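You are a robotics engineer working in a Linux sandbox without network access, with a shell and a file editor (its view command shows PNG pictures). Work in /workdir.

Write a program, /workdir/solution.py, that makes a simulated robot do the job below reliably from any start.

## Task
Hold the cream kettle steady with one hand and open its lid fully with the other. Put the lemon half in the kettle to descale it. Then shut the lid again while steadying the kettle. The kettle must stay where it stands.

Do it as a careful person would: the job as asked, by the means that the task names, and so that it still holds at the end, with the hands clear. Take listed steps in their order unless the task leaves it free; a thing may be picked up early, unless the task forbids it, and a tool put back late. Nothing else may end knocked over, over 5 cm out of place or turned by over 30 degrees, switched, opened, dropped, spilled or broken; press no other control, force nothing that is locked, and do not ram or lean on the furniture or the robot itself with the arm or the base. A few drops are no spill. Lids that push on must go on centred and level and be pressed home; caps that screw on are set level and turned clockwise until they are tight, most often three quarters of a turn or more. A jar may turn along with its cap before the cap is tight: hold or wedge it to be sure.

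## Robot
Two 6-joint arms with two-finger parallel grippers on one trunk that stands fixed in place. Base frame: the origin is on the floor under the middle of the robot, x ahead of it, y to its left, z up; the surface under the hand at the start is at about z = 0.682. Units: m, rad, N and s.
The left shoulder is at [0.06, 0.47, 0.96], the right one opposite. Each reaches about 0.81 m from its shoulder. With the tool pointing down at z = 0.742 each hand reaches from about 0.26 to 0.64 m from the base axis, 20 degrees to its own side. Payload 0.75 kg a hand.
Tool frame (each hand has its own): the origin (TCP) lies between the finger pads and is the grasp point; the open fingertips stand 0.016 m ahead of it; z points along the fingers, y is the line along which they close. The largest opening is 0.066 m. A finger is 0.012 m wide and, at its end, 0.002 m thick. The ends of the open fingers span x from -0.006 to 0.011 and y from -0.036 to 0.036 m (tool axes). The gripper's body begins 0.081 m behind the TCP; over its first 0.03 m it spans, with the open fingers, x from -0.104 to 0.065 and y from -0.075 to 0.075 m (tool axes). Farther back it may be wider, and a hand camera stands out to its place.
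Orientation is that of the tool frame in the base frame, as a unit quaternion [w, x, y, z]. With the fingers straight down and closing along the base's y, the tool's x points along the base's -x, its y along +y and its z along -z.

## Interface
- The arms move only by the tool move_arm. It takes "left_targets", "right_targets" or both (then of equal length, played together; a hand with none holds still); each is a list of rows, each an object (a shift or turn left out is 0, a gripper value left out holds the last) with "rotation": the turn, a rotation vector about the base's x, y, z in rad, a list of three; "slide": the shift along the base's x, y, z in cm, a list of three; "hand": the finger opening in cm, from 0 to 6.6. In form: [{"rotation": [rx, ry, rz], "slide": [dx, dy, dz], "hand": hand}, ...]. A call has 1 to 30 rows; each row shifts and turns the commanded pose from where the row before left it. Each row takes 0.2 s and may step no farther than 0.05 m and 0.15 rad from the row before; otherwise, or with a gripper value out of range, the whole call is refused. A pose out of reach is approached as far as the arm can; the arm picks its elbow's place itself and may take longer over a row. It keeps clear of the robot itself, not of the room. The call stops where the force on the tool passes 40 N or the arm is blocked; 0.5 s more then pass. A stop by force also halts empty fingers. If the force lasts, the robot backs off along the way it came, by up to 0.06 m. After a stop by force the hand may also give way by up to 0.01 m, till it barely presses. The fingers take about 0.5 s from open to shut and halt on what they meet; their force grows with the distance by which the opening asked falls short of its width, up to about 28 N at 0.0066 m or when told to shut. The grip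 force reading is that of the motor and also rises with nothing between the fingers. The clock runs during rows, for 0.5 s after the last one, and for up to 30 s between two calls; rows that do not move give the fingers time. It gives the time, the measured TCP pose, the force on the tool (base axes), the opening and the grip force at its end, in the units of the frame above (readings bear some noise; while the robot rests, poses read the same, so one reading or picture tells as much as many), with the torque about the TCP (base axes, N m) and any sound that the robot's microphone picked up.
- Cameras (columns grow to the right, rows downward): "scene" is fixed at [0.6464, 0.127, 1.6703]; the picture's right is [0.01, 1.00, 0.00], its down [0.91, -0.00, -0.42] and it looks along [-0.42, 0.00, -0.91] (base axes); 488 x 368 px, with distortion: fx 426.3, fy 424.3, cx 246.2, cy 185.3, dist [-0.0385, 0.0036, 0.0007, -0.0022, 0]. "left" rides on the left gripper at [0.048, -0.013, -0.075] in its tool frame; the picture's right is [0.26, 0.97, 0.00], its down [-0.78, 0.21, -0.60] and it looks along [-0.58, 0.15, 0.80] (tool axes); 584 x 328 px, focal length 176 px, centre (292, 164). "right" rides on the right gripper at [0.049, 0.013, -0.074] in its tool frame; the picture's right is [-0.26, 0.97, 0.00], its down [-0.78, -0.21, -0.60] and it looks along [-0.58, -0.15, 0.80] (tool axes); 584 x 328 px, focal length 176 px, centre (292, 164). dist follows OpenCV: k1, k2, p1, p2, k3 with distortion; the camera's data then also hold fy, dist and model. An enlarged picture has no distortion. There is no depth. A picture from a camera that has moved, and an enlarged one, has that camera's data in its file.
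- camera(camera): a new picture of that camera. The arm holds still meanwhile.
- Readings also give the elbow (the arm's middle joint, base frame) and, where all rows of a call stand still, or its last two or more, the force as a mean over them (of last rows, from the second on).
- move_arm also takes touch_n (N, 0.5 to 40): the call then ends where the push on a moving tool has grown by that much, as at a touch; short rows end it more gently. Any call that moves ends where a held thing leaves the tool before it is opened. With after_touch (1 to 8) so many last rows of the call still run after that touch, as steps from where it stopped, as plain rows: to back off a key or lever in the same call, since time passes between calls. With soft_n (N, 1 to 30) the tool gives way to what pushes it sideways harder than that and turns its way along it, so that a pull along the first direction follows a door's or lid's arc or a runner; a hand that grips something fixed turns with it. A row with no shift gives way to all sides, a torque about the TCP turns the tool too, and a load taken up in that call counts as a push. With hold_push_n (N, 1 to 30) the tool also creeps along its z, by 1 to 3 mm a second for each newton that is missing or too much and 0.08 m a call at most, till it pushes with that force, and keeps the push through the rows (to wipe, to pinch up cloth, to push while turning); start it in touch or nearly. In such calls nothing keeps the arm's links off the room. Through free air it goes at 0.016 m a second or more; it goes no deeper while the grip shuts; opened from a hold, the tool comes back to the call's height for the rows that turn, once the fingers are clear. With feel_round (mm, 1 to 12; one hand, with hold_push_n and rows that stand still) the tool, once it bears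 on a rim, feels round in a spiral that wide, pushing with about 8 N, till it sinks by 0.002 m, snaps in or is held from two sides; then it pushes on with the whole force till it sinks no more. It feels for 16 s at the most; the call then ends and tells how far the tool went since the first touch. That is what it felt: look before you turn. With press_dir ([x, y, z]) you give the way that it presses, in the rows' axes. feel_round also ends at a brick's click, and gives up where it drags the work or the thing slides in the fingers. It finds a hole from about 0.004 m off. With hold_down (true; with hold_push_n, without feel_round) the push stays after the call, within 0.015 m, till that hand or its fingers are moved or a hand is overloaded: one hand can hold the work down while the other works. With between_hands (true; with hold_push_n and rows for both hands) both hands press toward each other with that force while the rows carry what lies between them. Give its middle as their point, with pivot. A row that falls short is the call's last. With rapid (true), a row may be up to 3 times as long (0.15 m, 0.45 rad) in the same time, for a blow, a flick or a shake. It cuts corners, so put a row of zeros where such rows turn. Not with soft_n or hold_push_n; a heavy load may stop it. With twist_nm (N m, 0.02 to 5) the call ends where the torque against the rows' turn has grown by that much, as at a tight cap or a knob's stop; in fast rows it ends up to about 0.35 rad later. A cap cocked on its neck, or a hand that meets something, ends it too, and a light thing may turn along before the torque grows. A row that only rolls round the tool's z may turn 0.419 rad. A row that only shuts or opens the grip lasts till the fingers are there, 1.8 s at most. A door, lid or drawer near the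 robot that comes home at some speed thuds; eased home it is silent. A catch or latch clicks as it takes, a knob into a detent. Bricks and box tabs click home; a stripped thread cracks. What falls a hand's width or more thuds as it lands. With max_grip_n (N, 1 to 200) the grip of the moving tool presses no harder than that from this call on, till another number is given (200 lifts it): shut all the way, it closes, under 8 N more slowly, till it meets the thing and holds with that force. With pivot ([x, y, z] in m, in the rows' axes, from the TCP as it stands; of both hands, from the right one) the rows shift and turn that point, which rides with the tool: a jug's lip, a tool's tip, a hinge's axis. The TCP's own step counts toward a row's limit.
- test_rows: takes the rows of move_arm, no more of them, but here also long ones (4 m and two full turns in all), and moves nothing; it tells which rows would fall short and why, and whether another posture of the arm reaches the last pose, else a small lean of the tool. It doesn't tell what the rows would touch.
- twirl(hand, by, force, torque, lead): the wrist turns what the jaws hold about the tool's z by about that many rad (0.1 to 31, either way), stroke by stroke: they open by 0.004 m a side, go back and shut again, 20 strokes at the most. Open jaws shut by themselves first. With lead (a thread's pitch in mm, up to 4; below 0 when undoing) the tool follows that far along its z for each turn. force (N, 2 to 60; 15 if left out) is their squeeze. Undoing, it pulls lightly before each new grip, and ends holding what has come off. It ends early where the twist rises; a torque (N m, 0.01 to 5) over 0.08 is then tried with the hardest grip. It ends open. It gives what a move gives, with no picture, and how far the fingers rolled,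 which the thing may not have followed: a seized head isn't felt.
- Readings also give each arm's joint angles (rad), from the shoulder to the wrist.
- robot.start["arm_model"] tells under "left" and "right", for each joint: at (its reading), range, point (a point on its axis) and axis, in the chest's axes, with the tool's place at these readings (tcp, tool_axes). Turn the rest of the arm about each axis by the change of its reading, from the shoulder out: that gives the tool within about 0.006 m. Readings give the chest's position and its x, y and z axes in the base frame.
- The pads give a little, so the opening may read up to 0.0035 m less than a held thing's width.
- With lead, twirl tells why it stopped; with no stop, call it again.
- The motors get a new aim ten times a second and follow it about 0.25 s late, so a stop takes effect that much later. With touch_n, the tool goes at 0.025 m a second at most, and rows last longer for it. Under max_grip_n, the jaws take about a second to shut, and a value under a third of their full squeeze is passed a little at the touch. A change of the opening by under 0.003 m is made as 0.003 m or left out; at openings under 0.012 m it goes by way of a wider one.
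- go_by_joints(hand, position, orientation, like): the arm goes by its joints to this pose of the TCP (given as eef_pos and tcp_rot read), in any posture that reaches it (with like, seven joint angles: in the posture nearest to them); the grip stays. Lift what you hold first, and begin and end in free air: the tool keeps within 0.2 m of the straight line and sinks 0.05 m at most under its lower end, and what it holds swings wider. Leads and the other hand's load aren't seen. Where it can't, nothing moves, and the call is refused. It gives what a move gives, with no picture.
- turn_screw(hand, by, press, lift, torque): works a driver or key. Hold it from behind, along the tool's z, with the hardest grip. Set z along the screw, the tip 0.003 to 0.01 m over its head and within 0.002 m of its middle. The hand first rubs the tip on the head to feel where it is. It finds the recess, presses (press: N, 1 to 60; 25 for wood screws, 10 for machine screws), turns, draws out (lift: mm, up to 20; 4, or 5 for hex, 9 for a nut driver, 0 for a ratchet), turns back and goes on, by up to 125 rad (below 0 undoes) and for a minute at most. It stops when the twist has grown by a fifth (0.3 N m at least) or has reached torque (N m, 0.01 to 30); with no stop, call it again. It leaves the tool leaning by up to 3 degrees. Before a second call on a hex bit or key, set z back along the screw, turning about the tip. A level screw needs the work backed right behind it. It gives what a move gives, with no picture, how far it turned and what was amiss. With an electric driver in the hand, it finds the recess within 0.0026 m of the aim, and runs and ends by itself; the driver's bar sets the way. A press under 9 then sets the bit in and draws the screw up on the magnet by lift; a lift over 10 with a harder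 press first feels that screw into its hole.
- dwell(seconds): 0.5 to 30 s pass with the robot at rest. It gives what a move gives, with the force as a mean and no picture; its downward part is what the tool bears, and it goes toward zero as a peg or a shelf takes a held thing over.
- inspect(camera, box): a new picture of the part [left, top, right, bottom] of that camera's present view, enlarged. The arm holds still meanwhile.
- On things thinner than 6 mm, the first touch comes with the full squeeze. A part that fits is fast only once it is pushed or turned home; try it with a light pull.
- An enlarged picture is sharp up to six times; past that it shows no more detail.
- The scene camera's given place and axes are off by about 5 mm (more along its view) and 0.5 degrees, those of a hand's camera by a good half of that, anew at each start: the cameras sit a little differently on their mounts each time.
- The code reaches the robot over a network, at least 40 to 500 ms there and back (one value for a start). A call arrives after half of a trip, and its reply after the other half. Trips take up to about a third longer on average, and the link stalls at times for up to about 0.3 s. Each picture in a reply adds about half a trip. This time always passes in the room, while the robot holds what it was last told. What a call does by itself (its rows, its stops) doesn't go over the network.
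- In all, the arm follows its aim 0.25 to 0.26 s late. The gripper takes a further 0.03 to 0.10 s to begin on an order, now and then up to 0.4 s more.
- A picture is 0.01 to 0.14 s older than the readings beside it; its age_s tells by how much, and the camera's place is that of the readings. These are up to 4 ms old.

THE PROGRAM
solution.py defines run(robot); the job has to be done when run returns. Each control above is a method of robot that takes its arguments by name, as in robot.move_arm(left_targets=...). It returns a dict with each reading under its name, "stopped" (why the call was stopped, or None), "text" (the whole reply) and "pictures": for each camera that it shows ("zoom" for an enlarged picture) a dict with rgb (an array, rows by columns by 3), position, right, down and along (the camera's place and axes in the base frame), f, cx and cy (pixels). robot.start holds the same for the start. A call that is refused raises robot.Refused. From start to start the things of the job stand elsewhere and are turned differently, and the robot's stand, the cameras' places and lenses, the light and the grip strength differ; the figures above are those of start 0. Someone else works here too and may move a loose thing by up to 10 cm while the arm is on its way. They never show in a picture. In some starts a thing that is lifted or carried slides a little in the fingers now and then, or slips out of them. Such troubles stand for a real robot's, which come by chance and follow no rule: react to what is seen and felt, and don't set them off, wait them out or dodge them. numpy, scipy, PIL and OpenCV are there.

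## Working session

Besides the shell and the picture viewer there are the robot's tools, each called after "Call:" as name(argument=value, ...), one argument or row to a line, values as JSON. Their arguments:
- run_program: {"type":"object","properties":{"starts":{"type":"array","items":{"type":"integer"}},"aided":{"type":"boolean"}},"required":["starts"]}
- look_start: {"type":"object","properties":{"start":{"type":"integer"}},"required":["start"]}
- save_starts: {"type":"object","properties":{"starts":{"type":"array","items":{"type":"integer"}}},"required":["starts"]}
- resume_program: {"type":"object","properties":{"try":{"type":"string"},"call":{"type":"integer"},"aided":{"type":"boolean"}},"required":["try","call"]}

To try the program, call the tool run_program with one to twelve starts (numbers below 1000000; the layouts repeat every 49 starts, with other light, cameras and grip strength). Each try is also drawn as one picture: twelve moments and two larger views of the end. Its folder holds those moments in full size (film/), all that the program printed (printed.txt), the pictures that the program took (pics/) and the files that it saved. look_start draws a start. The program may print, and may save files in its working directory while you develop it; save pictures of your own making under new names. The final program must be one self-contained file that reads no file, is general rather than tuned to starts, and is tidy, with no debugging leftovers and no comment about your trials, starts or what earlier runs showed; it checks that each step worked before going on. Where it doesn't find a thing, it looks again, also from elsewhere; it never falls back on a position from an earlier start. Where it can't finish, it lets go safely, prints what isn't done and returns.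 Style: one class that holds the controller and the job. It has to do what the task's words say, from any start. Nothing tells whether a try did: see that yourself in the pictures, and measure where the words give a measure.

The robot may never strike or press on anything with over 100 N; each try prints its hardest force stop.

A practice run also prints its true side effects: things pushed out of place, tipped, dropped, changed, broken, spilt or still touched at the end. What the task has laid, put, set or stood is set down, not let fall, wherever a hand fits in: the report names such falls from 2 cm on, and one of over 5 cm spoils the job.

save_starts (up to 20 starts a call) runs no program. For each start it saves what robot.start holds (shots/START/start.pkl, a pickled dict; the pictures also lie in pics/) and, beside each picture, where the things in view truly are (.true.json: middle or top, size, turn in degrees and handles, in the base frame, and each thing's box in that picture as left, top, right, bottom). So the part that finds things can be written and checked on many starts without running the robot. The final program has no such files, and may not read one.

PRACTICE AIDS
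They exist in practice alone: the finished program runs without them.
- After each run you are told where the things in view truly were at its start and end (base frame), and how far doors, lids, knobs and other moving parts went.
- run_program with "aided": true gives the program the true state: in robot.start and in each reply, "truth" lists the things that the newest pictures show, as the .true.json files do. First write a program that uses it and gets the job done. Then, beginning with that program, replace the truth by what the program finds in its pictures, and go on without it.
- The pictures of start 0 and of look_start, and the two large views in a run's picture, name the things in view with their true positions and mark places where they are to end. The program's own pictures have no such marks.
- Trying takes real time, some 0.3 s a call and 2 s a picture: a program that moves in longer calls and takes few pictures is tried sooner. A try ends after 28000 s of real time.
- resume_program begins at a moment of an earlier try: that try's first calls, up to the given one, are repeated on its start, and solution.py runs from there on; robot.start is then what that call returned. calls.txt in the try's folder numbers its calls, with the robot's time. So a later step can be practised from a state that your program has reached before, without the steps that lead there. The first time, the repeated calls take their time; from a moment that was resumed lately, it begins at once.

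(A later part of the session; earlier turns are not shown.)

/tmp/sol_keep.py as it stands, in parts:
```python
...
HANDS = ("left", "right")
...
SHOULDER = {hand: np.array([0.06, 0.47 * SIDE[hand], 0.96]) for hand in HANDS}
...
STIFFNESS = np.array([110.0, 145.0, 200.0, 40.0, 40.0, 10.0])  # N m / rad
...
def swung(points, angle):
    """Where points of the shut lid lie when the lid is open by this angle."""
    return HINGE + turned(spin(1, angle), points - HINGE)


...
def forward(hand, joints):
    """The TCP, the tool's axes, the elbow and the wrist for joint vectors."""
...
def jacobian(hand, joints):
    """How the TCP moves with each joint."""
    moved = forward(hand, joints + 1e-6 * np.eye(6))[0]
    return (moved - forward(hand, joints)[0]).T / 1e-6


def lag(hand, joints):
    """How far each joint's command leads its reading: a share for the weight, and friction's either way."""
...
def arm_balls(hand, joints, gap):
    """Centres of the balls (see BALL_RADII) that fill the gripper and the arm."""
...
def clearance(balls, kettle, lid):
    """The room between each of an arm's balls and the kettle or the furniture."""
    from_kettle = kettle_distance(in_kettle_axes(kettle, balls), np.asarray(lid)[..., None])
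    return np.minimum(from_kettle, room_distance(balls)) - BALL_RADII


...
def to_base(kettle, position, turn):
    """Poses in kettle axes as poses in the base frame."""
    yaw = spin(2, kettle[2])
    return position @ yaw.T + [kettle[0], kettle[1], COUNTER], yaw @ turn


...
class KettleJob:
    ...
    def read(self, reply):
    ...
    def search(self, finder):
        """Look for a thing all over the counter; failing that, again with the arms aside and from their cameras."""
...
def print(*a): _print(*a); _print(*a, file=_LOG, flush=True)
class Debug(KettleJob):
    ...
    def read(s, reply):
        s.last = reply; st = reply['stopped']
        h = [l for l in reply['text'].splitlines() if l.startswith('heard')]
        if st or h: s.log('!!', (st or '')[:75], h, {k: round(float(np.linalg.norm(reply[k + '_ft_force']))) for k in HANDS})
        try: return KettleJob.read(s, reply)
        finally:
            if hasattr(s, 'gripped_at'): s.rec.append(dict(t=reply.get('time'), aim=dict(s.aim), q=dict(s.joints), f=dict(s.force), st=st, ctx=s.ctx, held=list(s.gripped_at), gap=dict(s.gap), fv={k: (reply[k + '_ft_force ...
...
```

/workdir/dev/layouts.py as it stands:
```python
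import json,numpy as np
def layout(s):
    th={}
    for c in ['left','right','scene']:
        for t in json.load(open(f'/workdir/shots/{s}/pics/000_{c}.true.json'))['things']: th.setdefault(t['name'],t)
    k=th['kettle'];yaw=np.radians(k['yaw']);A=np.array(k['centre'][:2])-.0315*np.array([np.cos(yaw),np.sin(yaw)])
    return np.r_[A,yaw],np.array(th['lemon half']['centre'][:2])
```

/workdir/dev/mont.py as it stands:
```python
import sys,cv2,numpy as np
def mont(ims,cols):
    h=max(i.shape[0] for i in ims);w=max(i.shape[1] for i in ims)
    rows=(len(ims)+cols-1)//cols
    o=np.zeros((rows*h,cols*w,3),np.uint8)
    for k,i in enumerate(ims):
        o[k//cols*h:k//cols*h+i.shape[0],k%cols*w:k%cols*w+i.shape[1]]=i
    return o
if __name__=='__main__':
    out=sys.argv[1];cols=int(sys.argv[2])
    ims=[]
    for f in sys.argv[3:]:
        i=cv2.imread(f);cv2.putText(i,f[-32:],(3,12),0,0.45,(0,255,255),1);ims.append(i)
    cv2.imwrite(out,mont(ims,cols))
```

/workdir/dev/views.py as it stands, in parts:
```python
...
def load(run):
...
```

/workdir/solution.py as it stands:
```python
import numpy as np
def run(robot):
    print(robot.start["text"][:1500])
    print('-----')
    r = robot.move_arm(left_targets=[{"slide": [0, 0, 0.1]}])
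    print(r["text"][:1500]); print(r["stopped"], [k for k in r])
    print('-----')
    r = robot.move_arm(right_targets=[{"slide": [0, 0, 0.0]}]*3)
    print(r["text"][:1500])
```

```bash
cd /workdir && cp /tmp/sol_keep.py solution.py && cat > dev/t_lead.py <<'E'
import sys,pickle,glob; sys.path.insert(0,'/workdir/dev')
from off import *
rows=[]
for f in sorted(glob.glob('/workdir/runs/02[34]_start*/rec.pkl')):
    for r in pickle.load(open(f,'rb')):
        for h in HANDS:
            a,q=r['aim'][h],r['q'][h]
            F,T=map(np.array,r['fv'][h])
            p,turn,el,w=forward(h,q)
            Jw=(forward(h,q+1e-6*np.eye(6))[3]-w).T/1e-6
            J=jacobian(h,q)
            lead=a-q-lag(h,q)[0]
            rows.append((f.split('/')[-2],h,r['t'],str(r['ctx']),lead[:3]*STIFFNESS[:3],-(Jw.T@F)[:3],-(J.T@F)[:3],np.linalg.norm(w-SHOULDER[h]),np.linalg.norm(F),-(J.T@F+np.array([Rotation.from_matrix(t@turn.T).as_rotvec()/1e-6 for t in forward(h,q+1e-6*np.eye(6))[1]])@T)[:3]))
A=np.array([r[4] for r in rows]);B=np.array([r[5] for r in rows]);C=np.array([r[6] for r in rows]);D=np.array([r[9] for r in rows])
for n,M in (('wrist',B),('tcp',C),('full',D)):
    print(n,[np.round(np.polyfit(M[:,j],A[:,j],1),2) for j in range(3)],np.percentile(np.abs(A-M),[50,95,99,99.9],axis=0))
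e=np.abs(A-B).max(1)
import collections
seen=collections.Counter()
for k in np.argsort(-e)[:400]:
    r=rows[k]; seen[r[0],r[1]]+=1
    if seen[r[0],r[1]]<=2: print(r[0],r[1],'%.0f'%r[2],r[3],r[4],r[5],'%.3f F%.0f'%(r[7],r[8]))
E
python dev/t_lead.py | head -50
```

```text
wrist [array([0.71, 0.02]), array([0.9 , 0.66]), array([0.82, 0.17])] [[ 0.285  0.534  0.576]
 [ 0.931  1.95   2.228]
 [ 1.496  5.224  3.719]
 [25.409 30.634 25.914]]
tcp [array([ 0.31, -0.01]), array([0.74, 0.5 ]), array([0.53, 0.11])] [[ 0.468  1.34   1.409]
 [ 2.37   3.622  3.742]
 [ 3.963  6.061  5.393]
 [26.204 27.633 25.454]]
full [array([ 0.3, -0. ]), array([0.75, 0.51]), array([0.53, 0.11])] [[ 0.468  1.342  1.454]
 [ 2.364  3.672  3.657]
 [ 3.818  5.864  5.284]
 [26.124 27.607 25.337]]
023_start19 right 324 ('drive', 'right', 0.025) [  51.67    82.888 -118.148] [ 0.629  1.958 -1.897] 0.373 F13
023_start15 left 200 ('drive', 'left', 0.025) [ 0.403 65.726  1.976] [ 0.496 -3.636  0.982] 0.498 F18
023_start0 left 157 ('drive', 'left', 0.025) [ 0.113 56.686  1.49 ] [ 0.471  1.011 -2.674] 0.508 F19
023_start15 left 194 ('drive', 'left', 0.025) [54.963 12.078 36.261] [ 0.256 -4.892  0.405] 0.525 F21
023_start0 left 151 ('drive', 'left', 0.025) [54.783 26.514  4.38 ] [ 0.231 -4.054  0.421] 0.510 F17
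023_start19 right 331 ('drive', 'right', 0.025) [ 0.19  53.214 -1.389] [ 0.527  2.161 -0.441] 0.495 F10
023_start29 left 161 ('drive', 'left', 0.025) [19.65  -0.437 46.271] [ 0.563 -4.346  1.233] 0.502 F22
024_start27 left 221 ('drive', 'left', 0.025) [25.258  1.048 43.378] [ 0.025 -3.552  1.674] 0.459 F19
023_start48 right 169 ('drive', 'right', 0.025) [38.977 -3.351  1.517] [ 0.39  -4.593  0.457] 0.458 F17
024_start16 right 178 ('drive', 'right', 0.025) [ -0.132  30.661 -30.437] [-0.078 -3.019 -1.769] 0.421 F7
023_start44 right 186 ('drive', 'right', 0.025) [26.98  26.708 12.527] [ 0.768 -4.112  1.793] 0.501 F24
024_start20 right 187 ('drive', 'right', 0.025) [ 10.583  21.762 -29.587] [-0.449 -3.489 -1.705] 0.437 F8
024_start3 right 167 ('drive', 'right', 0.025) [  0.242  29.022 -27.022] [-0.103  1.915 -1.796] 0.440 F14
024_start38 right 177 ('drive', 'right', 0.025) [10.362 21.635 12.093] [ 0.392 -4.504  0.375] 0.462 F16
023_start36 right 192 ('drive', 'right', 0.025) [26.286 -3.237 -1.129] [ 0.374 -3.91  -2.454] 0.488 F9
024_start35 right 84 ('drive', 'right', 0.015) [ -3.446 -26.504  -1.665] [-0.621 -2.907  1.457] 0.264 F15
023_start12 right 202 ('drive', 'right', 0.025) [  1.498   8.33  -23.909] [-0.346  2.162 -1.666] 0.509 F17
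024_start35 right 80 ('drive', 'right', 0.015) [ -2.857 -24.988   1.05 ] [-0.29  -2.865  1.517] 0.292 F15
024_start46 right 185 ('drive', 'right', 0.025) [ 0.472 23.091 -0.13 ] [0.312 2.323 2.169] 0.464 F7
023_start7 right 150 ('drive', 'right', 0.025) [18.992  6.911  5.231] [0.093 1.676 1.497] 0.476 F5
024_start25 left 308 ('drive', 'left', 0.025) [  8.264 -11.224  19.676] [ 0.072 -4.021  1.226] 0.473 F19
023_start5 right 77 ('drive', 'right', 0.008) [  3.201   8.039 -16.329] [ 0.3    2.408 -2.068] 0.537 F24
023_start48 right 118 ('drive', 'right', 0.015) [-7.413 15.771  3.564] [-0.578  2.093  1.702] 0.458 F6
023_start7 right 110 ('drive', 'right', 0.015) [-4.047  9.862 -7.733] [ 0.045 -3.381  1.886] 0.387 F18
024_start3 right 125 ('drive', 'right', 0.015) [-4.841  9.252 -4.491] [ 0.589 -3.87   1.389] 0.385 F17
024_start27 right 169 ('drive', 'right', 0.015) [-4.307  8.603 -2.413] [-0.252 -4.139  1.634] 0.433 F20
024_start38 right 123 ('drive', 'right', 0.015) [-3.739  7.955  1.973] [ 0.125 -4.669  0.725] 0.446 F18
023_start0 right 111 ('drive', 'right', 0.015) [-1.259  3.309 12.133] [-0.793 -5.02   0.762] 0.450 F20
023_start44 right 144 ('drive', 'right', 0.015) [ 0.535  4.912 12.714] [-0.392  1.858  1.477] 0.474 F5
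024_start25 right 254 ('drive', 'right', 0.015) [-4.169  7.072  1.624] [ 0.072 -4.046  1.422] 0.446 F19
024_start35 left 77 ('drive', 'right', 0.015) [-1.52   7.537  2.675] [-0.913 -2.711 -1.299] 0.578 F5
024_start35 left 57 ('drive', 'right', 0.008) [-1.3    7.537  2.675] [ 0.002 -2.534 -0.897] 0.578 F6
023_start15 right 147 ('drive', 'right', 0.015) [-3.302  7.967 -7.368] [-0.597  1.939  1.629] 0.368 F6
024_start46 right 130 ('drive', 'right', 0.015) [ 3.646  8.002 -7.645] [0.535 2.104 0.82 ] 0.429 F5
024_start4 right 140 ('drive', 'right', 0.015) [ 3.885  9.214 -1.51 ] [0.534 1.117 1.789] 0.451 F7
023_start1 right 121 ('drive', 'right', 0.015) [ 4.856  8.906 -2.638] [0.998 0.869 1.675] 0.381 F6
023_start36 right 136 ('drive', 'right', 0.015) [ 3.637  8.531 -6.638] [0.37  1.818 1.371] 0.436 F5
024_start32 right 129 ('drive', 'right', 0.015) [-4.083  9.043 -6.579] [-0.345  1.406  1.319] 0.387 F5
```

```bash
cd /workdir && cat > /tmp/s.py <<'E'
import sys,pickle,glob; sys.path.insert(0,'/workdir/dev')
from off import *
out=[]
for f in sorted(glob.glob('/workdir/runs/0[12]*_start*/rec.pkl')):
    try: R=pickle.load(open(f,'rb'))
    except Exception: continue
    for a,b in zip(R,R[1:]):
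        for h in HANDS:
            if a['f'][h]>31 and not a['st']:
                idle=np.allclose(a['aim'][h],b['aim'][h]) or (b['ctx'] and b['ctx'][1]!=h)
                out.append((a['f'][h],b['f'][h],idle,f.split('/')[-2],h,a['t'],b['st'] and b['st'][:50],np.linalg.norm(forward(h,a['q'][h])[3]-SHOULDER[h])))
out.sort(key=lambda o:-o[0])
print(len(out))
for o in out[:45]: print('%.0f -> %.0f idle=%s %s %s %.0f %s %.3f'%o)
E
python /tmp/s.py
```

```text
42
39 -> 8 idle=False 018_start7 right 249 stopped in row 1 (right hand): the force on the to 0.431
39 -> 5 idle=True 018_start7 right 181 stopped in row 1 (right hand): the force on the to 0.433
39 -> 4 idle=True 024_start35 right 53 None 0.574
38 -> 36 idle=True 018_start6 left 436 None 0.461
38 -> 36 idle=True 018_start6 left 141 None 0.465
38 -> 4 idle=False 018_start7 right 224 stopped in row 1 (right hand): the force on the to 0.431
37 -> 31 idle=False 018_start7 right 247 None 0.431
36 -> 2 idle=False 018_start6 left 142 stopped in row 3 (left hand): the force on the too 0.465
36 -> 36 idle=True 018_start6 left 251 None 0.458
36 -> 2 idle=False 018_start6 left 252 stopped in row 3 (left hand): the force on the too 0.458
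36 -> 1 idle=False 018_start6 left 437 stopped in row 3 (left hand): the force on the too 0.461
35 -> 2 idle=False 018_start7 right 130 stopped in row 1 (right hand): the force on the to 0.434
35 -> 34 idle=True 018_start7 right 113 None 0.438
34 -> 20 idle=False 020_start6 right 52 None 0.474
34 -> 4 idle=False 023_start7 left 219 None 0.462
34 -> 36 idle=False 018_start6 left 250 None 0.458
34 -> 35 idle=True 018_start7 right 107 None 0.437
34 -> 15 idle=False 018_start7 right 114 None 0.438
34 -> 12 idle=False 020_start1 right 61 None 0.404
34 -> 34 idle=True 018_start6 left 249 None 0.458
34 -> 31 idle=True 018_start6 left 138 None 0.465
34 -> 21 idle=False 020_start30 right 36 None 0.408
33 -> 29 idle=False 018_start7 right 198 None 0.433
33 -> 4 idle=False 018_start7 right 200 stopped in row 1 (right hand): the force on the to 0.433
33 -> 18 idle=True 018_start6 right 194 None 0.519
33 -> 4 idle=False 023_start12 left 283 None 0.526
33 -> 32 idle=True 018_start6 left 433 None 0.461
32 -> 26 idle=False 024_start25 right 178 None 0.561
32 -> 18 idle=True 018_start6 right 489 None 0.505
32 -> 4 idle=False 023_start29 left 70 None 0.568
32 -> 31 idle=False 024_start16 right 69 None 0.555
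32 -> 17 idle=False 020_start1 right 55 None 0.404
32 -> 30 idle=False 024_start38 right 228 None 0.575
32 -> 18 idle=False 020_start1 right 28 None 0.327
32 -> 26 idle=False 024_start38 right 66 None 0.577
32 -> 22 idle=False 019_start30 right 66 None 0.544
32 -> 23 idle=False 023_start5 right 78 None 0.547
32 -> 28 idle=False 018_start7 right 154 None 0.434
32 -> 38 idle=False 018_start6 left 434 None 0.461
31 -> 38 idle=False 018_start6 left 140 None 0.465
31 -> 39 idle=False 018_start7 right 180 None 0.433
31 -> 23 idle=False 024_start16 right 71 None 0.548
```

```bash
cd /workdir && grep -vE " see | move " runs/024_start25/log.txt | cut -c1-170 | awk '/> pick_lemon/{s=1} /> shut_lid/{s=0} !s'
```

```text
    9  > open_lid
    9   > hold_kettle
    9    plan left 5.9 {'at': 10.0, 'azimuth': 105.0, 'elevation': 24.0, 'flip': -1.0, 'roll': 0.0, 'shy': 0.006}
   16    gap l 0.044 -> 0.044 0.0
   27    gap l 0.0 -> 0.0282 27.8
   29    lean l [-1.5  0.  -5. ] moved [ 0.1 -0.6  0.6] F14 gap 0.0278
   29   TRUE after hold_kettle K [0.513, 0.13] -14.0 tilt 0 lid -0.0 L [0.308, -0.088, 0.695] tilt 0
   29   > grip_knob
   29    knob {'azimuth': 4.61, 'elevation': 0.38, 'follow': 0.0, 'flip': 1.0, 'sweep': 0.2}
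   30    gap r 0.048 -> 0.048 0.0
   43    gap r 0.0 -> 0.0227 28.1
   43   TRUE after grip_knob K [0.512, 0.13] -14.0 tilt 0 lid -0.0 L [0.308, -0.088, 0.695] tilt 0
   43   > free_catch
   45    lean r [0.3 0.  3. ] moved [-0.1  0.7  2.2] F11 gap 0.0227
   46    lean r [0.6 0.  6. ] moved [ 5.2  0.7 16.9] F10 gap 0.0229
   47    lean l [-1.5  0.  -5. ] moved [-0.5 -0.4  1.1] F15 gap 0.0277
   47   TRUE after free_catch K [0.512, 0.131] -15.0 tilt 0 lid 13.0 L [0.308, -0.088, 0.695] tilt 0
   49   follow r err [1.6 0.7 7. ] F7 strain [-0.7 -0.7 -7.2]
   49   TRUE  K [0.512, 0.131] -15.0 tilt 0 lid 9.1 L [0.308, -0.088, 0.695] tilt 0
   51   gap r 0.044 -> 0.0438 0.0
   56   > get_under_lid
   56    plan right 10.9 {'pitch': 38.0, 'skew': 42.0, 'last_pitch': 30.0, 'veer': 0.0, 'roll': 60.0, 'lever': 0.055, 'aside': 0.0, 'gap': 0.05, 'flip': -1.0}
   57    gap r 0.066 -> 0.0658 0.1
   69    follow r err [-6.3  3.5 10.6] F26 strain [ 6.4 -2.3 -7.3]
   69    TRUE  K [0.512, 0.131] -15.0 tilt 0 lid 2.8 L [0.308, -0.088, 0.695] tilt 0
   75    follow r err [-3.7  2.2  3.4] F22 strain [ 3.8 -1.1 -0.6]
   75    TRUE  K [0.512, 0.131] -15.0 tilt 0 lid 3.7 L [0.308, -0.088, 0.695] tilt 0
   75   TRUE after get_under_lid K [0.512, 0.131] -15.0 tilt 0 lid 3.7 L [0.308, -0.088, 0.695] tilt 0
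   75   > lift_with_finger
   76    follow r err [-2.7  2.3  3.2] F9 strain [ 2.9 -1.3 -0.2]
   76    TRUE  K [0.512, 0.131] -15.0 tilt 0 lid 6.2 L [0.308, -0.088, 0.695] tilt 0
   77    follow r err [-2.7 -0.4 -2.4] F23 strain [ 2.9 -1.3 -0.3]
   77    TRUE  K [0.512, 0.131] -15.0 tilt 0 lid 14.8 L [0.308, -0.088, 0.695] tilt 0
   79    follow r err [-4.3  1.  -3.2] F21 strain [ 3.9 -1.6  1.3]
   79    TRUE  K [0.512, 0.131] -15.0 tilt 0 lid 24.6 L [0.308, -0.088, 0.695] tilt 0
   80    follow r err [-18.4   6.7 -10.2] F31 strain [17.8 -7.7  6.9]
   80    TRUE  K [0.512, 0.131] -14.0 tilt 0 lid 26.6 L [0.308, -0.088, 0.695] tilt 0
   82    !! stopped in row 6 (right hand): the force on the tool passed its limit at 40 [] {'left': 7, 'right': 11}
   84    !! stopped in row 6 (right hand): the force on the tool passed its limit at 40 [] {'left': 6, 'right': 11}
   86    follow r err [ -7.3   2.1 -29.6] F29 strain [ 7.5 -2.3 28.3]
   86    TRUE  K [0.512, 0.131] -13.0 tilt 0 lid 32.8 L [0.308, -0.088, 0.695] tilt 0
   87    follow r err [-1.2  0.4 -6.4] F6 strain [ 1.1 -0.3  6.4]
   87    TRUE  K [0.514, 0.131] -11.0 tilt 0 lid 62.5 L [0.308, -0.088, 0.695] tilt 0
   89    follow r err [-2.9  2.9 -0.9] F24 strain [ 2.5 -1.2  0.5]
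   89    TRUE  K [0.514, 0.131] -11.0 tilt 0 lid 76.3 L [0.308, -0.088, 0.695] tilt 0
   94   TRUE after lift_with_finger K [0.514, 0.131] -11.0 tilt 0 lid 2.8 L [0.308, -0.088, 0.695] tilt 0
   98  TRUE after open_lid K [0.514, 0.131] -11.0 tilt 0 lid 2.8 L [0.308, -0.088, 0.695] tilt 0
Setback while trying to open the lid: the lid did not stay open
   98  > recover
  100   gap l 0.044 -> 0.0442 0.2
  110  TRUE after recover K [0.515, 0.131] -12.0 tilt 0 lid 2.8 L [0.308, -0.088, 0.695] tilt 0
  110  > open_lid
  110   > hold_kettle
  110    plan left 5.9 {'at': 10.0, 'azimuth': 105.0, 'elevation': 24.0, 'flip': -1.0, 'roll': 0.0, 'shy': 0.006}
  127    gap l 0.0 -> 0.0278 28.1
  129    lean l [-1.5  0.  -5. ] moved [-0.2 -0.2 -0.1] F17 gap 0.0277
  129   TRUE after hold_kettle K [0.518, 0.13] -13.0 tilt 0 lid 2.8 L [0.308, -0.088, 0.695] tilt 0
  129   > grip_knob
  129    knob {'azimuth': 4.61, 'elevation': 0.38, 'follow': 0.0, 'flip': 1.0, 'sweep': 0.2}
  130    gap r 0.048 -> 0.0478 0.1
  143    gap r 0.0 -> 0.0226 27.6
  143   TRUE after grip_knob K [0.517, 0.13] -13.0 tilt 0 lid 2.7 L [0.308, -0.088, 0.695] tilt 0
  143   > free_catch
  145    lean r [0.3 0.  3. ] moved [2.3 0.5 4. ] F13 gap 0.0227
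  146    lean r [0.6 0.  6. ] moved [ 4.6  0.7 10.3] F14 gap 0.0227
  147    lean l [-1.5  0.  -5. ] moved [-0.9 -0.7 -0.1] F15 gap 0.0274
  147   TRUE after free_catch K [0.517, 0.131] -14.0 tilt 0 lid 10.7 L [0.308, -0.088, 0.695] tilt 0
  149   follow r err [2.8 0.4 8. ] F6 strain [-1.5 -0.1 -7.5]
  149   TRUE  K [0.517, 0.131] -14.0 tilt 0 lid 9.6 L [0.308, -0.088, 0.695] tilt 0
  151   gap r 0.044 -> 0.0438 0.1
  156   > get_under_lid
  156    plan right 10.7 {'pitch': 38.0, 'skew': 42.0, 'last_pitch': 30.0, 'veer': 0.0, 'roll': 60.0, 'lever': 0.055, 'aside': 0.0, 'gap': 0.05, 'flip': -1.0}
  157    gap r 0.066 -> 0.0658 0.0
  169    follow r err [-5.5  3.2  7.3] F25 strain [ 5.4 -2.2 -4.8]
  169    TRUE  K [0.517, 0.131] -14.0 tilt 0 lid 2.8 L [0.308, -0.088, 0.695] tilt 0
  174    follow r err [-2.8  2.4  4.9] F23 strain [ 3.  -0.9 -1.2]
  174    TRUE  K [0.517, 0.131] -14.0 tilt 0 lid 2.8 L [0.308, -0.088, 0.695] tilt 0
  174   TRUE after get_under_lid K [0.517, 0.131] -14.0 tilt 0 lid 2.8 L [0.308, -0.088, 0.695] tilt 0
  174   > lift_with_finger
  176    follow r err [-1.   2.3  3.7] F7 strain [ 1.1 -0.4  0.6]
  176    TRUE  K [0.517, 0.131] -14.0 tilt 0 lid 4.7 L [0.308, -0.088, 0.695] tilt 0
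  177    follow r err [-0.8 -0.2 -0.2] F23 strain [ 1.1 -0.5  0. ]
  177    TRUE  K [0.517, 0.131] -14.0 tilt 0 lid 13.9 L [0.308, -0.088, 0.695] tilt 0
  178    follow r err [-2.8  0.8 -4. ] F32 strain [ 2.5 -0.6  4. ]
  178    TRUE  K [0.517, 0.131] -14.0 tilt 0 lid 22.8 L [0.308, -0.088, 0.695] tilt 0
  179    follow r err [-16.9   5.7 -11.6] F26 strain [16.6 -6.2 10.4]
  179    TRUE  K [0.517, 0.131] -14.0 tilt 0 lid 24.2 L [0.308, -0.088, 0.695] tilt 0
  181    !! stopped in row 5 (right hand): the force on the tool passed its limit at 40 [] {'left': 6, 'right': 23}
  183    follow r err [-10.8   4.4 -23.7] F27 strain [ 9.8 -3.4 23. ]
  183    TRUE  K [0.517, 0.13] -13.0 tilt 0 lid 28.7 L [0.308, -0.088, 0.695] tilt 0
  185    follow r err [  2.8  -0.5 -12.2] F9 strain [ 0.4  0.1 12.6]
  185    TRUE  K [0.518, 0.129] -10.0 tilt 0 lid 61.7 L [0.308, -0.088, 0.695] tilt 0
  187    follow r err [  4.3  -1.  -14.2] F24 strain [-1.   0.6  0.9]
  187    TRUE  K [0.519, 0.129] -10.0 tilt 0 lid 81.9 L [0.308, -0.088, 0.695] tilt 0
  191   TRUE after lift_with_finger K [0.519, 0.129] -10.0 tilt 0 lid 81.9 L [0.308, -0.088, 0.695] tilt 0
  195  TRUE after open_lid K [0.519, 0.129] -10.0 tilt 0 lid 81.8 L [0.308, -0.088, 0.695] tilt 0
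  324  > shut_lid
  324   > hold_kettle
  324    plan left 5.9 {'at': 10.0, 'azimuth': 105.0, 'elevation': 24.0, 'flip': -1.0, 'roll': 0.0, 'shy': 0.006}
  325    gap l 0.044 -> 0.0442 0.1
  337    gap l 0.0 -> 0.0277 28.1
  339    lean l [-1.5  0.  -5. ] moved [ 0.3 -0.4  0.7] F13 gap 0.0274
  339   TRUE after hold_kettle K [0.522, 0.128] -13.0 tilt 0 lid 81.8 L [0.475, 0.147, 0.709] tilt 180
  339   > lower_with_fingers
  339    knob {'azimuth': 4.61, 'elevation': 0.38, 'follow': 0.0, 'flip': 1.0, 'sweep': 0.2}
  353    gap r 0.05 -> 0.0499 0.0
  356    follow r err [ 1.4  0.1 -0.9] F24 strain [-1.2  0.6  0.1]
  356    TRUE  K [0.522, 0.128] -13.0 tilt 0 lid 49.6
  357    gap r 0.066 -> 0.0659 0.1
  361    follow r err [ 35.1 -10.2  36. ] F21 strain [-32.7  10.5 -35.8]
  361    TRUE  K [0.522, 0.128] -13.0 tilt 0 lid 46.9
  363    follow r err [20.5 -4.6 23.5] F30 strain [-18.9   5.1  -6.1]
  363    TRUE  K [0.522, 0.128] -13.0 tilt 0 lid 46.9
  367   TRUE after lower_with_fingers K [0.522, 0.128] -13.0 tilt 0 lid 48.4
  367   > grip_knob
  367    knob {'azimuth': 4.61, 'elevation': 0.38, 'follow': 0.0, 'flip': 1.0, 'sweep': 0.2}
  369    gap r 0.048 -> 0.048 0.0
  380    gap r 0.0 -> 0.0 22.0
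  380   TRUE after grip_knob K [0.522, 0.128] -13.0 tilt 0 lid 56.9
  380  TRUE after shut_lid K [0.522, 0.128] -13.0 tilt 0 lid 56.9
Setback while trying to shut the lid: the right hand missed the knob
  380  > recover
  382   gap r 0.044 -> 0.044 0.0
  393   gap l 0.044 -> 0.0445 0.0
  403  TRUE after recover K [0.522, 0.128] -13.0 tilt 0 lid 2.8
  403  > shut_lid
  403   > hold_kettle
  403    plan left 6.8 {'at': 10.0, 'azimuth': 105.0, 'elevation': 24.0, 'flip': -1.0, 'roll': 0.0, 'shy': 0.006}
  420    gap l 0.0 -> 0.0278 27.7
  422    lean l [-1.5  0.  -5. ] moved [ 0.1 -0.3  0.8] F14 gap 0.0275
  422   TRUE after hold_kettle K [0.524, 0.128] -15.0 tilt 0 lid 2.8
  422   > grip_knob
  422    knob {'azimuth': 4.61, 'elevation': 0.38, 'follow': 0.0, 'flip': 1.0, 'sweep': 0.2}
  424    gap r 0.048 -> 0.048 0.0
  438    gap r 0.0 -> 0.0226 28.8
  438   TRUE after grip_knob K [0.523, 0.128] -15.0 tilt 0 lid 2.7
  438   > press_home
  440    !!  ['heard: click'] {'left': 14, 'right': 7}
  440    lean r [-0.8  0.  -4. ] moved [-1.3 -0.2 -2.8] F7 gap 0.0226
  440   TRUE after press_home K [0.523, 0.128] -15.0 tilt 0 lid -0.0
  442   gap r 0.044 -> 0.0445 0.0
  447  TRUE after shut_lid K [0.523, 0.128] -15.0 tilt 0 lid -0.0
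  455  gap l 0.044 -> 0.0445 0.0
Done.
real 1762 s, robot 465 s
```

```bash
cd /workdir && grep -nE " (7[7-9]|8[0-9]|35[5-9]|36[0-9]|37[0-9]|380)\.[0-9] s" runs/024_start25/calls.txt | cut -d: -f2 | tr '\n' ';'; ls runs/024_start25/pics | grep png | tr '\n' ' '
```

```text
62 77.4 s move_arm;63 77.5 s camera;64 78.7 s move_arm;65 78.7 s camera;66 80.0 s move_arm;67 80.0 s camera;68 81.7 s move_arm;69 83.8 s move_arm;70 85.5 s move_arm;71 85.6 s camera;72 87.4 s move_arm;73 87.5 s camera;74 89.4 s move_arm;75 89.5 s camera;269 355.9 s move_arm;270 355.9 s camera;271 356.7 s move_arm;272 360.7 s move_arm;273 360.7 s camera;274 363.1 s move_arm;275 363.2 s camera;276 367.3 s move_arm;277 367.4 s inspect;278 367.9 s camera;279 368.9 s move_arm;280 370.6 s go_by_joints;281 371.9 s go_by_joints;282 372.9 s go_by_joints;283 373.0 s camera;284 376.4 s move_arm;285 376.5 s camera;286 379.2 s move_arm;287 380.3 s move_arm;288 380.4 s camera;289 380.6 s camera;000_left.png 000_right.png 000_scene.png 004_left.png 007_right.png 008_scene.png 009_scene.png 010_zoom.png 018_left.png 020_left.png 025_scene.png 032_right.png 034_right.png 038_scene.png 042_scene.png 044_scene.png 053_right.png 056_right.png 058_right.png 062_scene.png 064_right.png 068_scene.png 069_scene.png 071_scene.png 073_scene.png 075_scene.png 077_scene.png 082_scene.png 084_scene.png 086_scene.png 088_scene.png 091_zoom.png 092_scene.png 101_scene.png 102_zoom.png 103_scene.png 109_left.png 111_left.png 116_scene.png 123_right.png 125_right.png 129_scene.png 133_scene.png 135_scene.png 144_right.png 146_right.png 149_right.png 152_scene.png 154_right.png 157_scene.png 158_scene.png 160_scene.png 162_scene.png 164_scene.png 166_scene.png 169_scene.png 171_scene.png 173_scene.png 175_scene.png 178_zoom.png 179_scene.png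 180_scene.png 181_zoom.png 182_zoom.png 188_right.png 190_right.png 191_scene.png 197_scene.png 198_zoom.png 199_zoom.png 204_right.png 206_right.png 208_right.png 211_scene.png 214_scene.png 219_scene.png 221_scene.png 226_scene.png 227_zoom.png 236_zoom.png 241_left.png 243_left.png 245_left.png 248_scene.png 251_scene.png 255_left.png 257_left.png 259_left.png 262_scene.png 266_scene.png 270_scene.png 276_left.png 278_left.png 282_scene.png 283_zoom.png 287_right.png 289_right.png 293_scene.png 296_scene.png 298_scene.png 300_zoom.png 301_scene.png 306_right.png 308_right.png 311_scene.png 312_scene.png 326_scene.png 327_zoom.png 328_scene.png 333_left.png 335_left.png 339_scene.png 340_zoom.png 346_right.png 348_right.png 351_scene.png 353_scene.png 357_right.png 358_scene.png 
```

```bash
cd /workdir && python - <<'E'
import cv2,numpy as np,sys
sys.path.insert(0,'dev')
from mont import mont
ims=[]
for f in ['073_scene','075_scene','082_scene','293_scene','296_scene','301_scene']:
    i=cv2.imread('runs/024_start25/pics/%s.png'%f)
    i=(255*(i/255.)**.6).astype(np.uint8)
    i=cv2.resize(i[80:250,160:330],None,fx=3.2,fy=3.2,interpolation=cv2.INTER_CUBIC); cv2.putText(i,f,(3,14),0,0.5,(0,255,255),1); ims.append(i)
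cv2.imwrite('/tmp/a.png',mont(ims,3))
E
```

```text
(no output)
```

View /tmp/a.png

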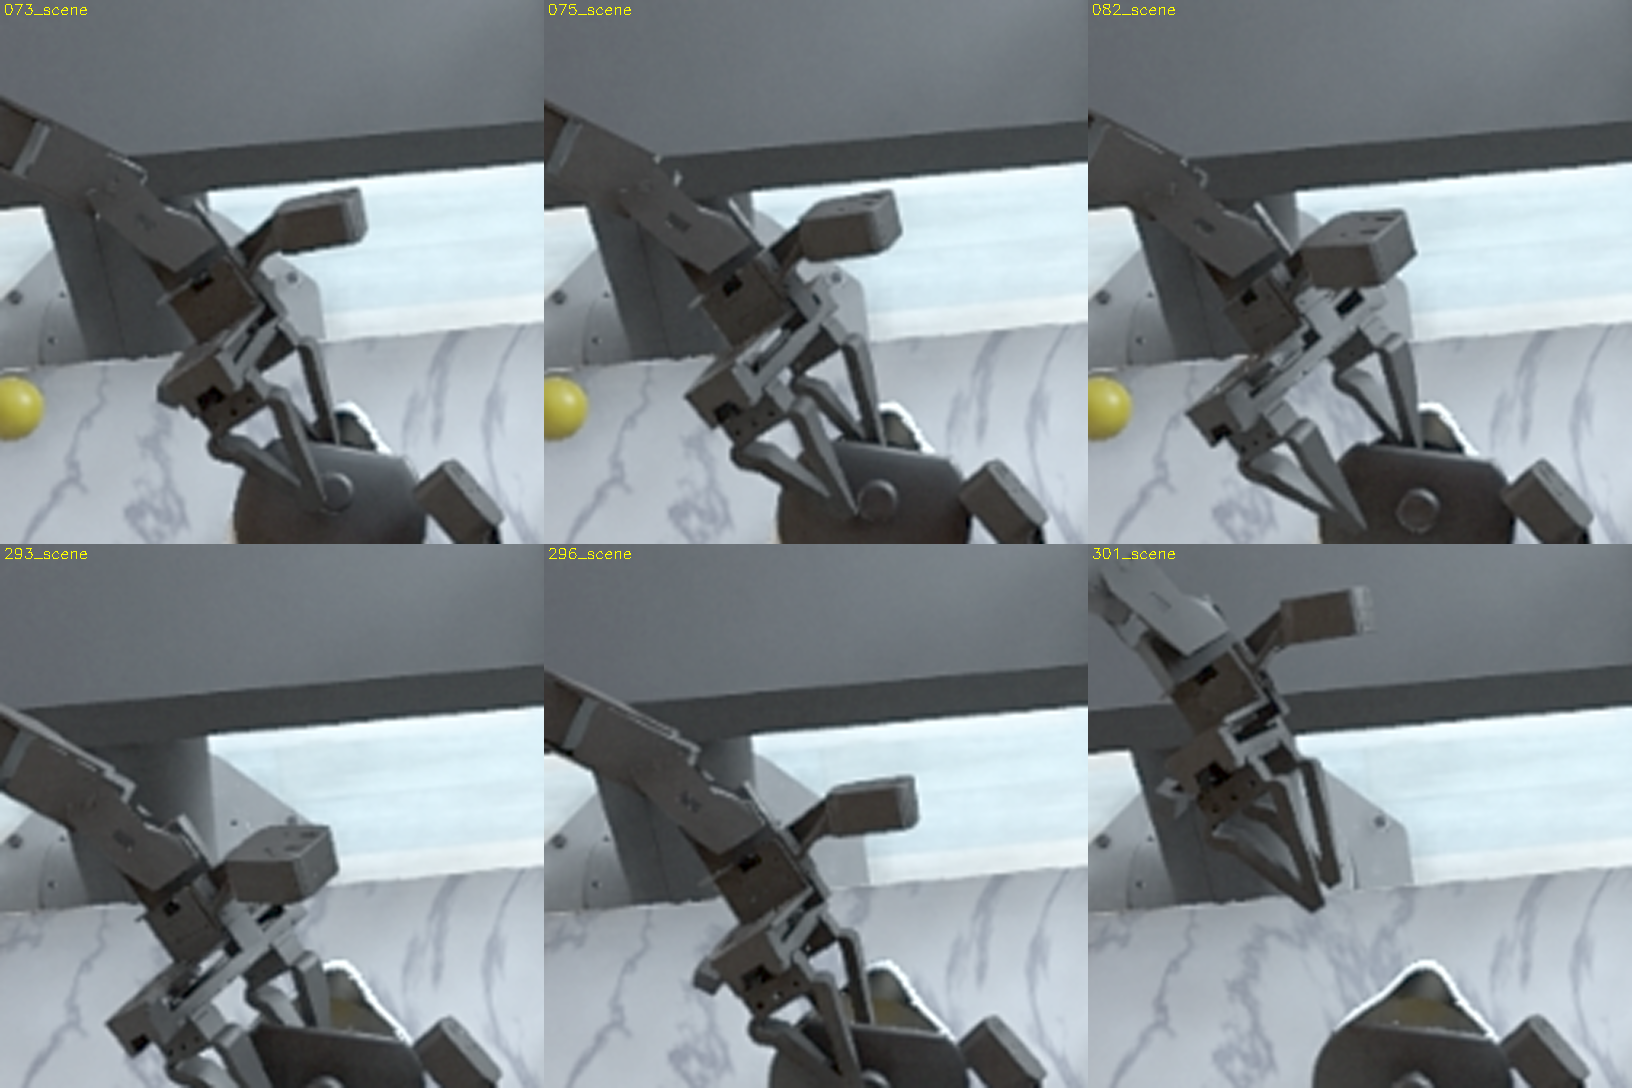

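```bash
cd /workdir && cat > /tmp/c.py <<'E'
import sys,pickle,glob; sys.path.insert(0,'/workdir/dev')
from off import *
import re
for f in sorted(glob.glob('/workdir/runs/02[34]_start*')):
    V=pickle.load(open(f+'/views.pkl','rb'))
    L=open(f+'/log.txt').read()
    h=re.search(r'plan (left|right) \S+ (\{.at.*\})',L)
    n=int(re.findall(r'see (\d+)',L.split('> grip_knob')[1])[1])
    v=[v for v in V if v['n']==n][0]; hand=h.group(1)
    b=arm_balls(hand,v['joints'][hand]+v['mean'][SLACK[hand]],v['gaps'][hand])
    o=[]
    for lid in np.radians([0,10,20,30,40,50,60,70,82]):
        c=clearance(b,v['mean'][KETTLE],lid)[18:]
        o.append('%3.0f(%d)'%(c.min()*1e3,c.argmin()+18))
    print(f[-11:],' '.join(o),hand[0],list(eval(h.group(2)).values()))
E
python /tmp/c.py
```

```text
/023_start0  49(25)  49(25)  49(25)  49(25)  49(25)  49(25)  49(25)  49(25)  49(25) r [16.0, 52.5, 24.0, 1.0, 0.0, -0.003]
/023_start1  11(33)   6(33)   3(33)   2(33)   2(33)   4(33)   8(33)  11(32)   4(21) l [8.0, 90.0, 24.0, -1.0, 0.0, -0.003]
023_start12  46(27)  46(27)  46(27)  46(27)  46(27)  46(27)  46(27)  46(27)  43(29) r [16.0, 75.0, 12.0, 1.0, 0.0, -0.003]
023_start15  54(25)  54(25)  54(25)  54(25)  54(25)  54(25)  54(25)  54(25)  54(25) r [16.0, 22.5, 12.0, 1.0, 0.0, -0.003]
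023_start19  53(25)  53(25)  53(25)  53(25)  53(25)  53(25)  53(25)  53(25)  53(25) r [16.0, 0.0, 12.0, 1.0, 0.0, -0.003]
023_start29  51(25)  51(25)  51(25)  51(25)  51(25)  51(25)  51(25)  51(25)  51(25) r [16.0, 337.5, 12.0, 1.0, 0.0, -0.003]
023_start36  26(28)  24(28)  23(28)  22(28)  21(28)  21(28)  21(28)  21(28)  16(23) r [6.0, 75.0, 12.0, 1.0, 0.0, -0.003]
023_start40  53(25)  53(25)  53(25)  53(25)  53(25)  53(25)  53(25)  53(25)  53(25) r [16.0, 352.5, 12.0, 1.0, 0.0, -0.003]
023_start44   5(33)  -2(33)  -6(33)  -7(33)  -5(33)  -0(33)   7(33)  10(33)  10(33) r [10.0, 255.0, 12.0, -1.0, 0.0, 0.006]
023_start48  10(29)  10(29)  10(29)  10(28)   7(28)   5(28)   4(28)   3(28)   3(28) r [10.0, 97.5, 12.0, 1.0, 0.0, 0.006]
/023_start5   8(33)   8(33)   8(33)   8(33)   8(33)   8(33)   8(33)   8(33)   8(33) l [16.0, 0.0, 36.0, 1.0, 0.0, -0.003]
/023_start7  14(27)  14(27)  14(27)  14(27)  14(27)  14(27)  14(27)  14(27)  14(27) r [22.0, 90.0, 24.0, 1.0, 0.0, -0.003]
024_start11   4(33)  -3(33)  -7(33)  -7(33)  -6(33)  -0(33)   7(33)  10(33)  10(33) r [10.0, 255.0, 12.0, -1.0, 0.0, 0.006]
024_start16   9(33)   9(33)   9(33)   9(33)   9(33)   9(33)   9(33)   9(33)   9(33) l [16.0, 15.0, 36.0, 1.0, 0.0, -0.003]
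024_start20  28(33)  21(33)  13(33)   6(33)  -0(33)  -4(33)  -4(33)  -3(33)  -0(32) l [8.0, 82.5, 36.0, -1.0, 0.0, -0.003]
024_start25  12(33)   2(33)  -8(33) -16(33) -17(33) -15(33)  -6(33)   0(32)   4(21) l [10.0, 105.0, 24.0, -1.0, 0.0, 0.006]
024_start27  40(23)  40(23)  40(23)  40(23)  40(23)  40(23)  40(23)  40(23)  37(28) r [16.0, 277.5, 12.0, 1.0, 0.0, 0.006]
/024_start3  12(33)   7(33)   4(33)   3(33)   3(33)   5(33)  10(33)  11(21)   3(21) l [8.0, 90.0, 24.0, -1.0, 0.0, -0.003]
024_start32   9(22)   9(22)   9(22)   9(22)   9(22)   9(22)   9(22)   9(22)   9(22) l [6.0, 75.0, 12.0, 1.0, 0.0, -0.003]
024_start35  12(33)   1(33)  -9(33) -18(33) -19(33) -17(33)  -8(33)  -3(32)   2(21) l [10.0, 105.0, 24.0, -1.0, 0.0, 0.006]
024_start38   9(33)   9(33)   9(33)   9(33)   9(33)   9(33)   9(33)   9(33)   9(33) l [16.0, 352.5, 36.0, 1.0, 0.0, -0.003]
/024_start4  33(23)  33(23)  33(23)  33(23)  33(23)  33(23)  33(23)  33(23)  33(23) r [16.0, 277.5, 12.0, 1.0, 0.0, -0.003]
024_start43   8(33)   8(33)   8(33)   8(33)   8(33)   8(33)   8(33)   8(33)   8(33) l [16.0, 0.0, 36.0, 1.0, 0.0, -0.003]
024_start46   7(33)   7(33)   7(33)   7(33)   7(33)   7(33)   7(33)   7(33)   7(33) l [16.0, 52.5, 36.0, 1.0, 0.0, -0.003]
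```

```bash
cd /workdir && cat > /tmp/c.py <<'E'
import sys,pickle,glob; sys.path.insert(0,'/workdir/dev')
from off import *
import re
for f,lids,key in (('024_start25',[20,24,26,47,50],'> grip_knob'),('024_start25',[47,48.4,50],'> lower_with_fingers'),('024_start35',[12,16.7,20],'> grip_knob'),('023_start44',[20,30,40],'> grip_knob'),('024_start11',[20,30,40],'> grip_knob'),('024_start20',[50,60],'> grip_knob')):
    f='runs/'+f
    V=pickle.load(open(f+'/views.pkl','rb'))
    L=open(f+'/log.txt').read()
    h=re.search(r'plan (left|right) \S+ (\{.at.*\})',L)
    n=int(re.findall(r'see (\d+)',L.split(key)[1])[1])
    v=[v for v in V if v['n']==n][0]; hand=h.group(1)
    q=v['joints'][hand]+v['mean'][SLACK[hand]]
    p,T=forward(hand,q)[:2]
    b=arm_balls(hand,q,v['gaps'][hand])
    for lid in lids:
        P=to_base(v['mean'][KETTLE],swung(LID_CLOUD,np.radians(lid)),np.eye(3))[0]
        d=cdist(P,b[33:35]).min(1); k=d.argmin()
        print(f[-11:],hand,lid,'%.0f'%(1e3*(d[k]-.021)),'tool',np.round((P[k]-p)@T*1e3))
E
python /tmp/c.py; grep -E "follow|TRUE  K" runs/024_start11/log.txt | head -10 | cut -c1-120;  cat shots/2/pics/000_scene.true.json | python -c "
import json,sys
d=json.load(sys.stdin)
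for t in (d if isinstance(d,list) else d.get('things',d)):
    if 'kettle' in t['name']: print(t)"
```

```text
024_start25 left 20 7 tool [-88. -18. -91.]
024_start25 left 24 3 tool [-88. -13. -93.]
024_start25 left 26 1 tool [-87. -11. -93.]
024_start25 left 47 -3 tool [-80.  11. -98.]
024_start25 left 50 -1 tool [-79.  14. -98.]
024_start25 left 47 -3 tool [ -84.   14. -101.]
024_start25 left 48.4 -2 tool [ -83.   16. -101.]
024_start25 left 50 -0 tool [-76.  14. -99.]
024_start35 left 12 14 tool [-87. -25. -88.]
024_start35 left 16.7 9 tool [-87. -20. -90.]
024_start35 left 20 6 tool [-87. -16. -91.]
023_start44 right 20 6 tool [-93.   7. -87.]
023_start44 right 30 5 tool [-93.  -3. -88.]
023_start44 right 40 7 tool [-84. -13. -87.]
024_start11 right 20 6 tool [-92.   6. -87.]
024_start11 right 30 5 tool [-92.  -4. -88.]
024_start11 right 40 7 tool [-83. -14. -87.]
024_start20 left 50 9 tool [-85.   9. -84.]
024_start20 left 60 7 tool [-78.  14. -88.]
   35    knob {'azimuth': 1.68, 'elevation': 0.38, 'follow': 1.0, 'flip': 1.0, 'sweep': 1.43}
   58   follow l err [4.3 0.4 3.7] F6 strain [-1.6 -0.  -1.9]
   58   TRUE  K [0.449, 0.099] 3.0 tilt 0 lid 25.9 L [0.485, -0.162, 0.695] tilt 0
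   61   follow l err [ 3.6 -0.   1.4] F10 strain [-2.4  0.1 -0.3]
   61   TRUE  K [0.449, 0.099] 3.0 tilt 0 lid 42.9 L [0.485, -0.162, 0.695] tilt 0
   65   follow l err [ 2.2 -0.1  0.8] F14 strain [-1.1  0.2  0.3]
   65   TRUE  K [0.449, 0.099] 3.0 tilt 0 lid 59.7 L [0.485, -0.162, 0.695] tilt 0
   68   follow l err [ 2.8  0.3 -0. ] F16 strain [-0.4  0.1  0.2]
   68   TRUE  K [0.449, 0.099] 3.0 tilt 0 lid 77.7 L [0.485, -0.162, 0.695] tilt 0
   70   follow l err [1.3 0.2 0.7] F14 strain [-0.1 -0.   0.8]
{'name': 'kettle', 'centre': [0.574, 0.085, 0.78], 'size': [0.219, 0.156, 0.196], 'yaw': -18.0, 'tilt': 0, 'foot_top_z': [0.682, 0.878], 'handles': [[0.663, 0.055, 0.795]], 'box': [259, 134, 349, 220]}
{'name': 'kettle lid', 'centre': [0.547, 0.094, 0.881], 'handles': [[0.532, 0.099, 0.904]], 'moves': 'turns', 'axis': [0.32, 0.95, 0.0], 'pivot': [0.602, 0.075, 0.881], 'now': -0.0, 'shut_open': [0.0, 82.0], 'box': [271, 133, 329, 184]}
```

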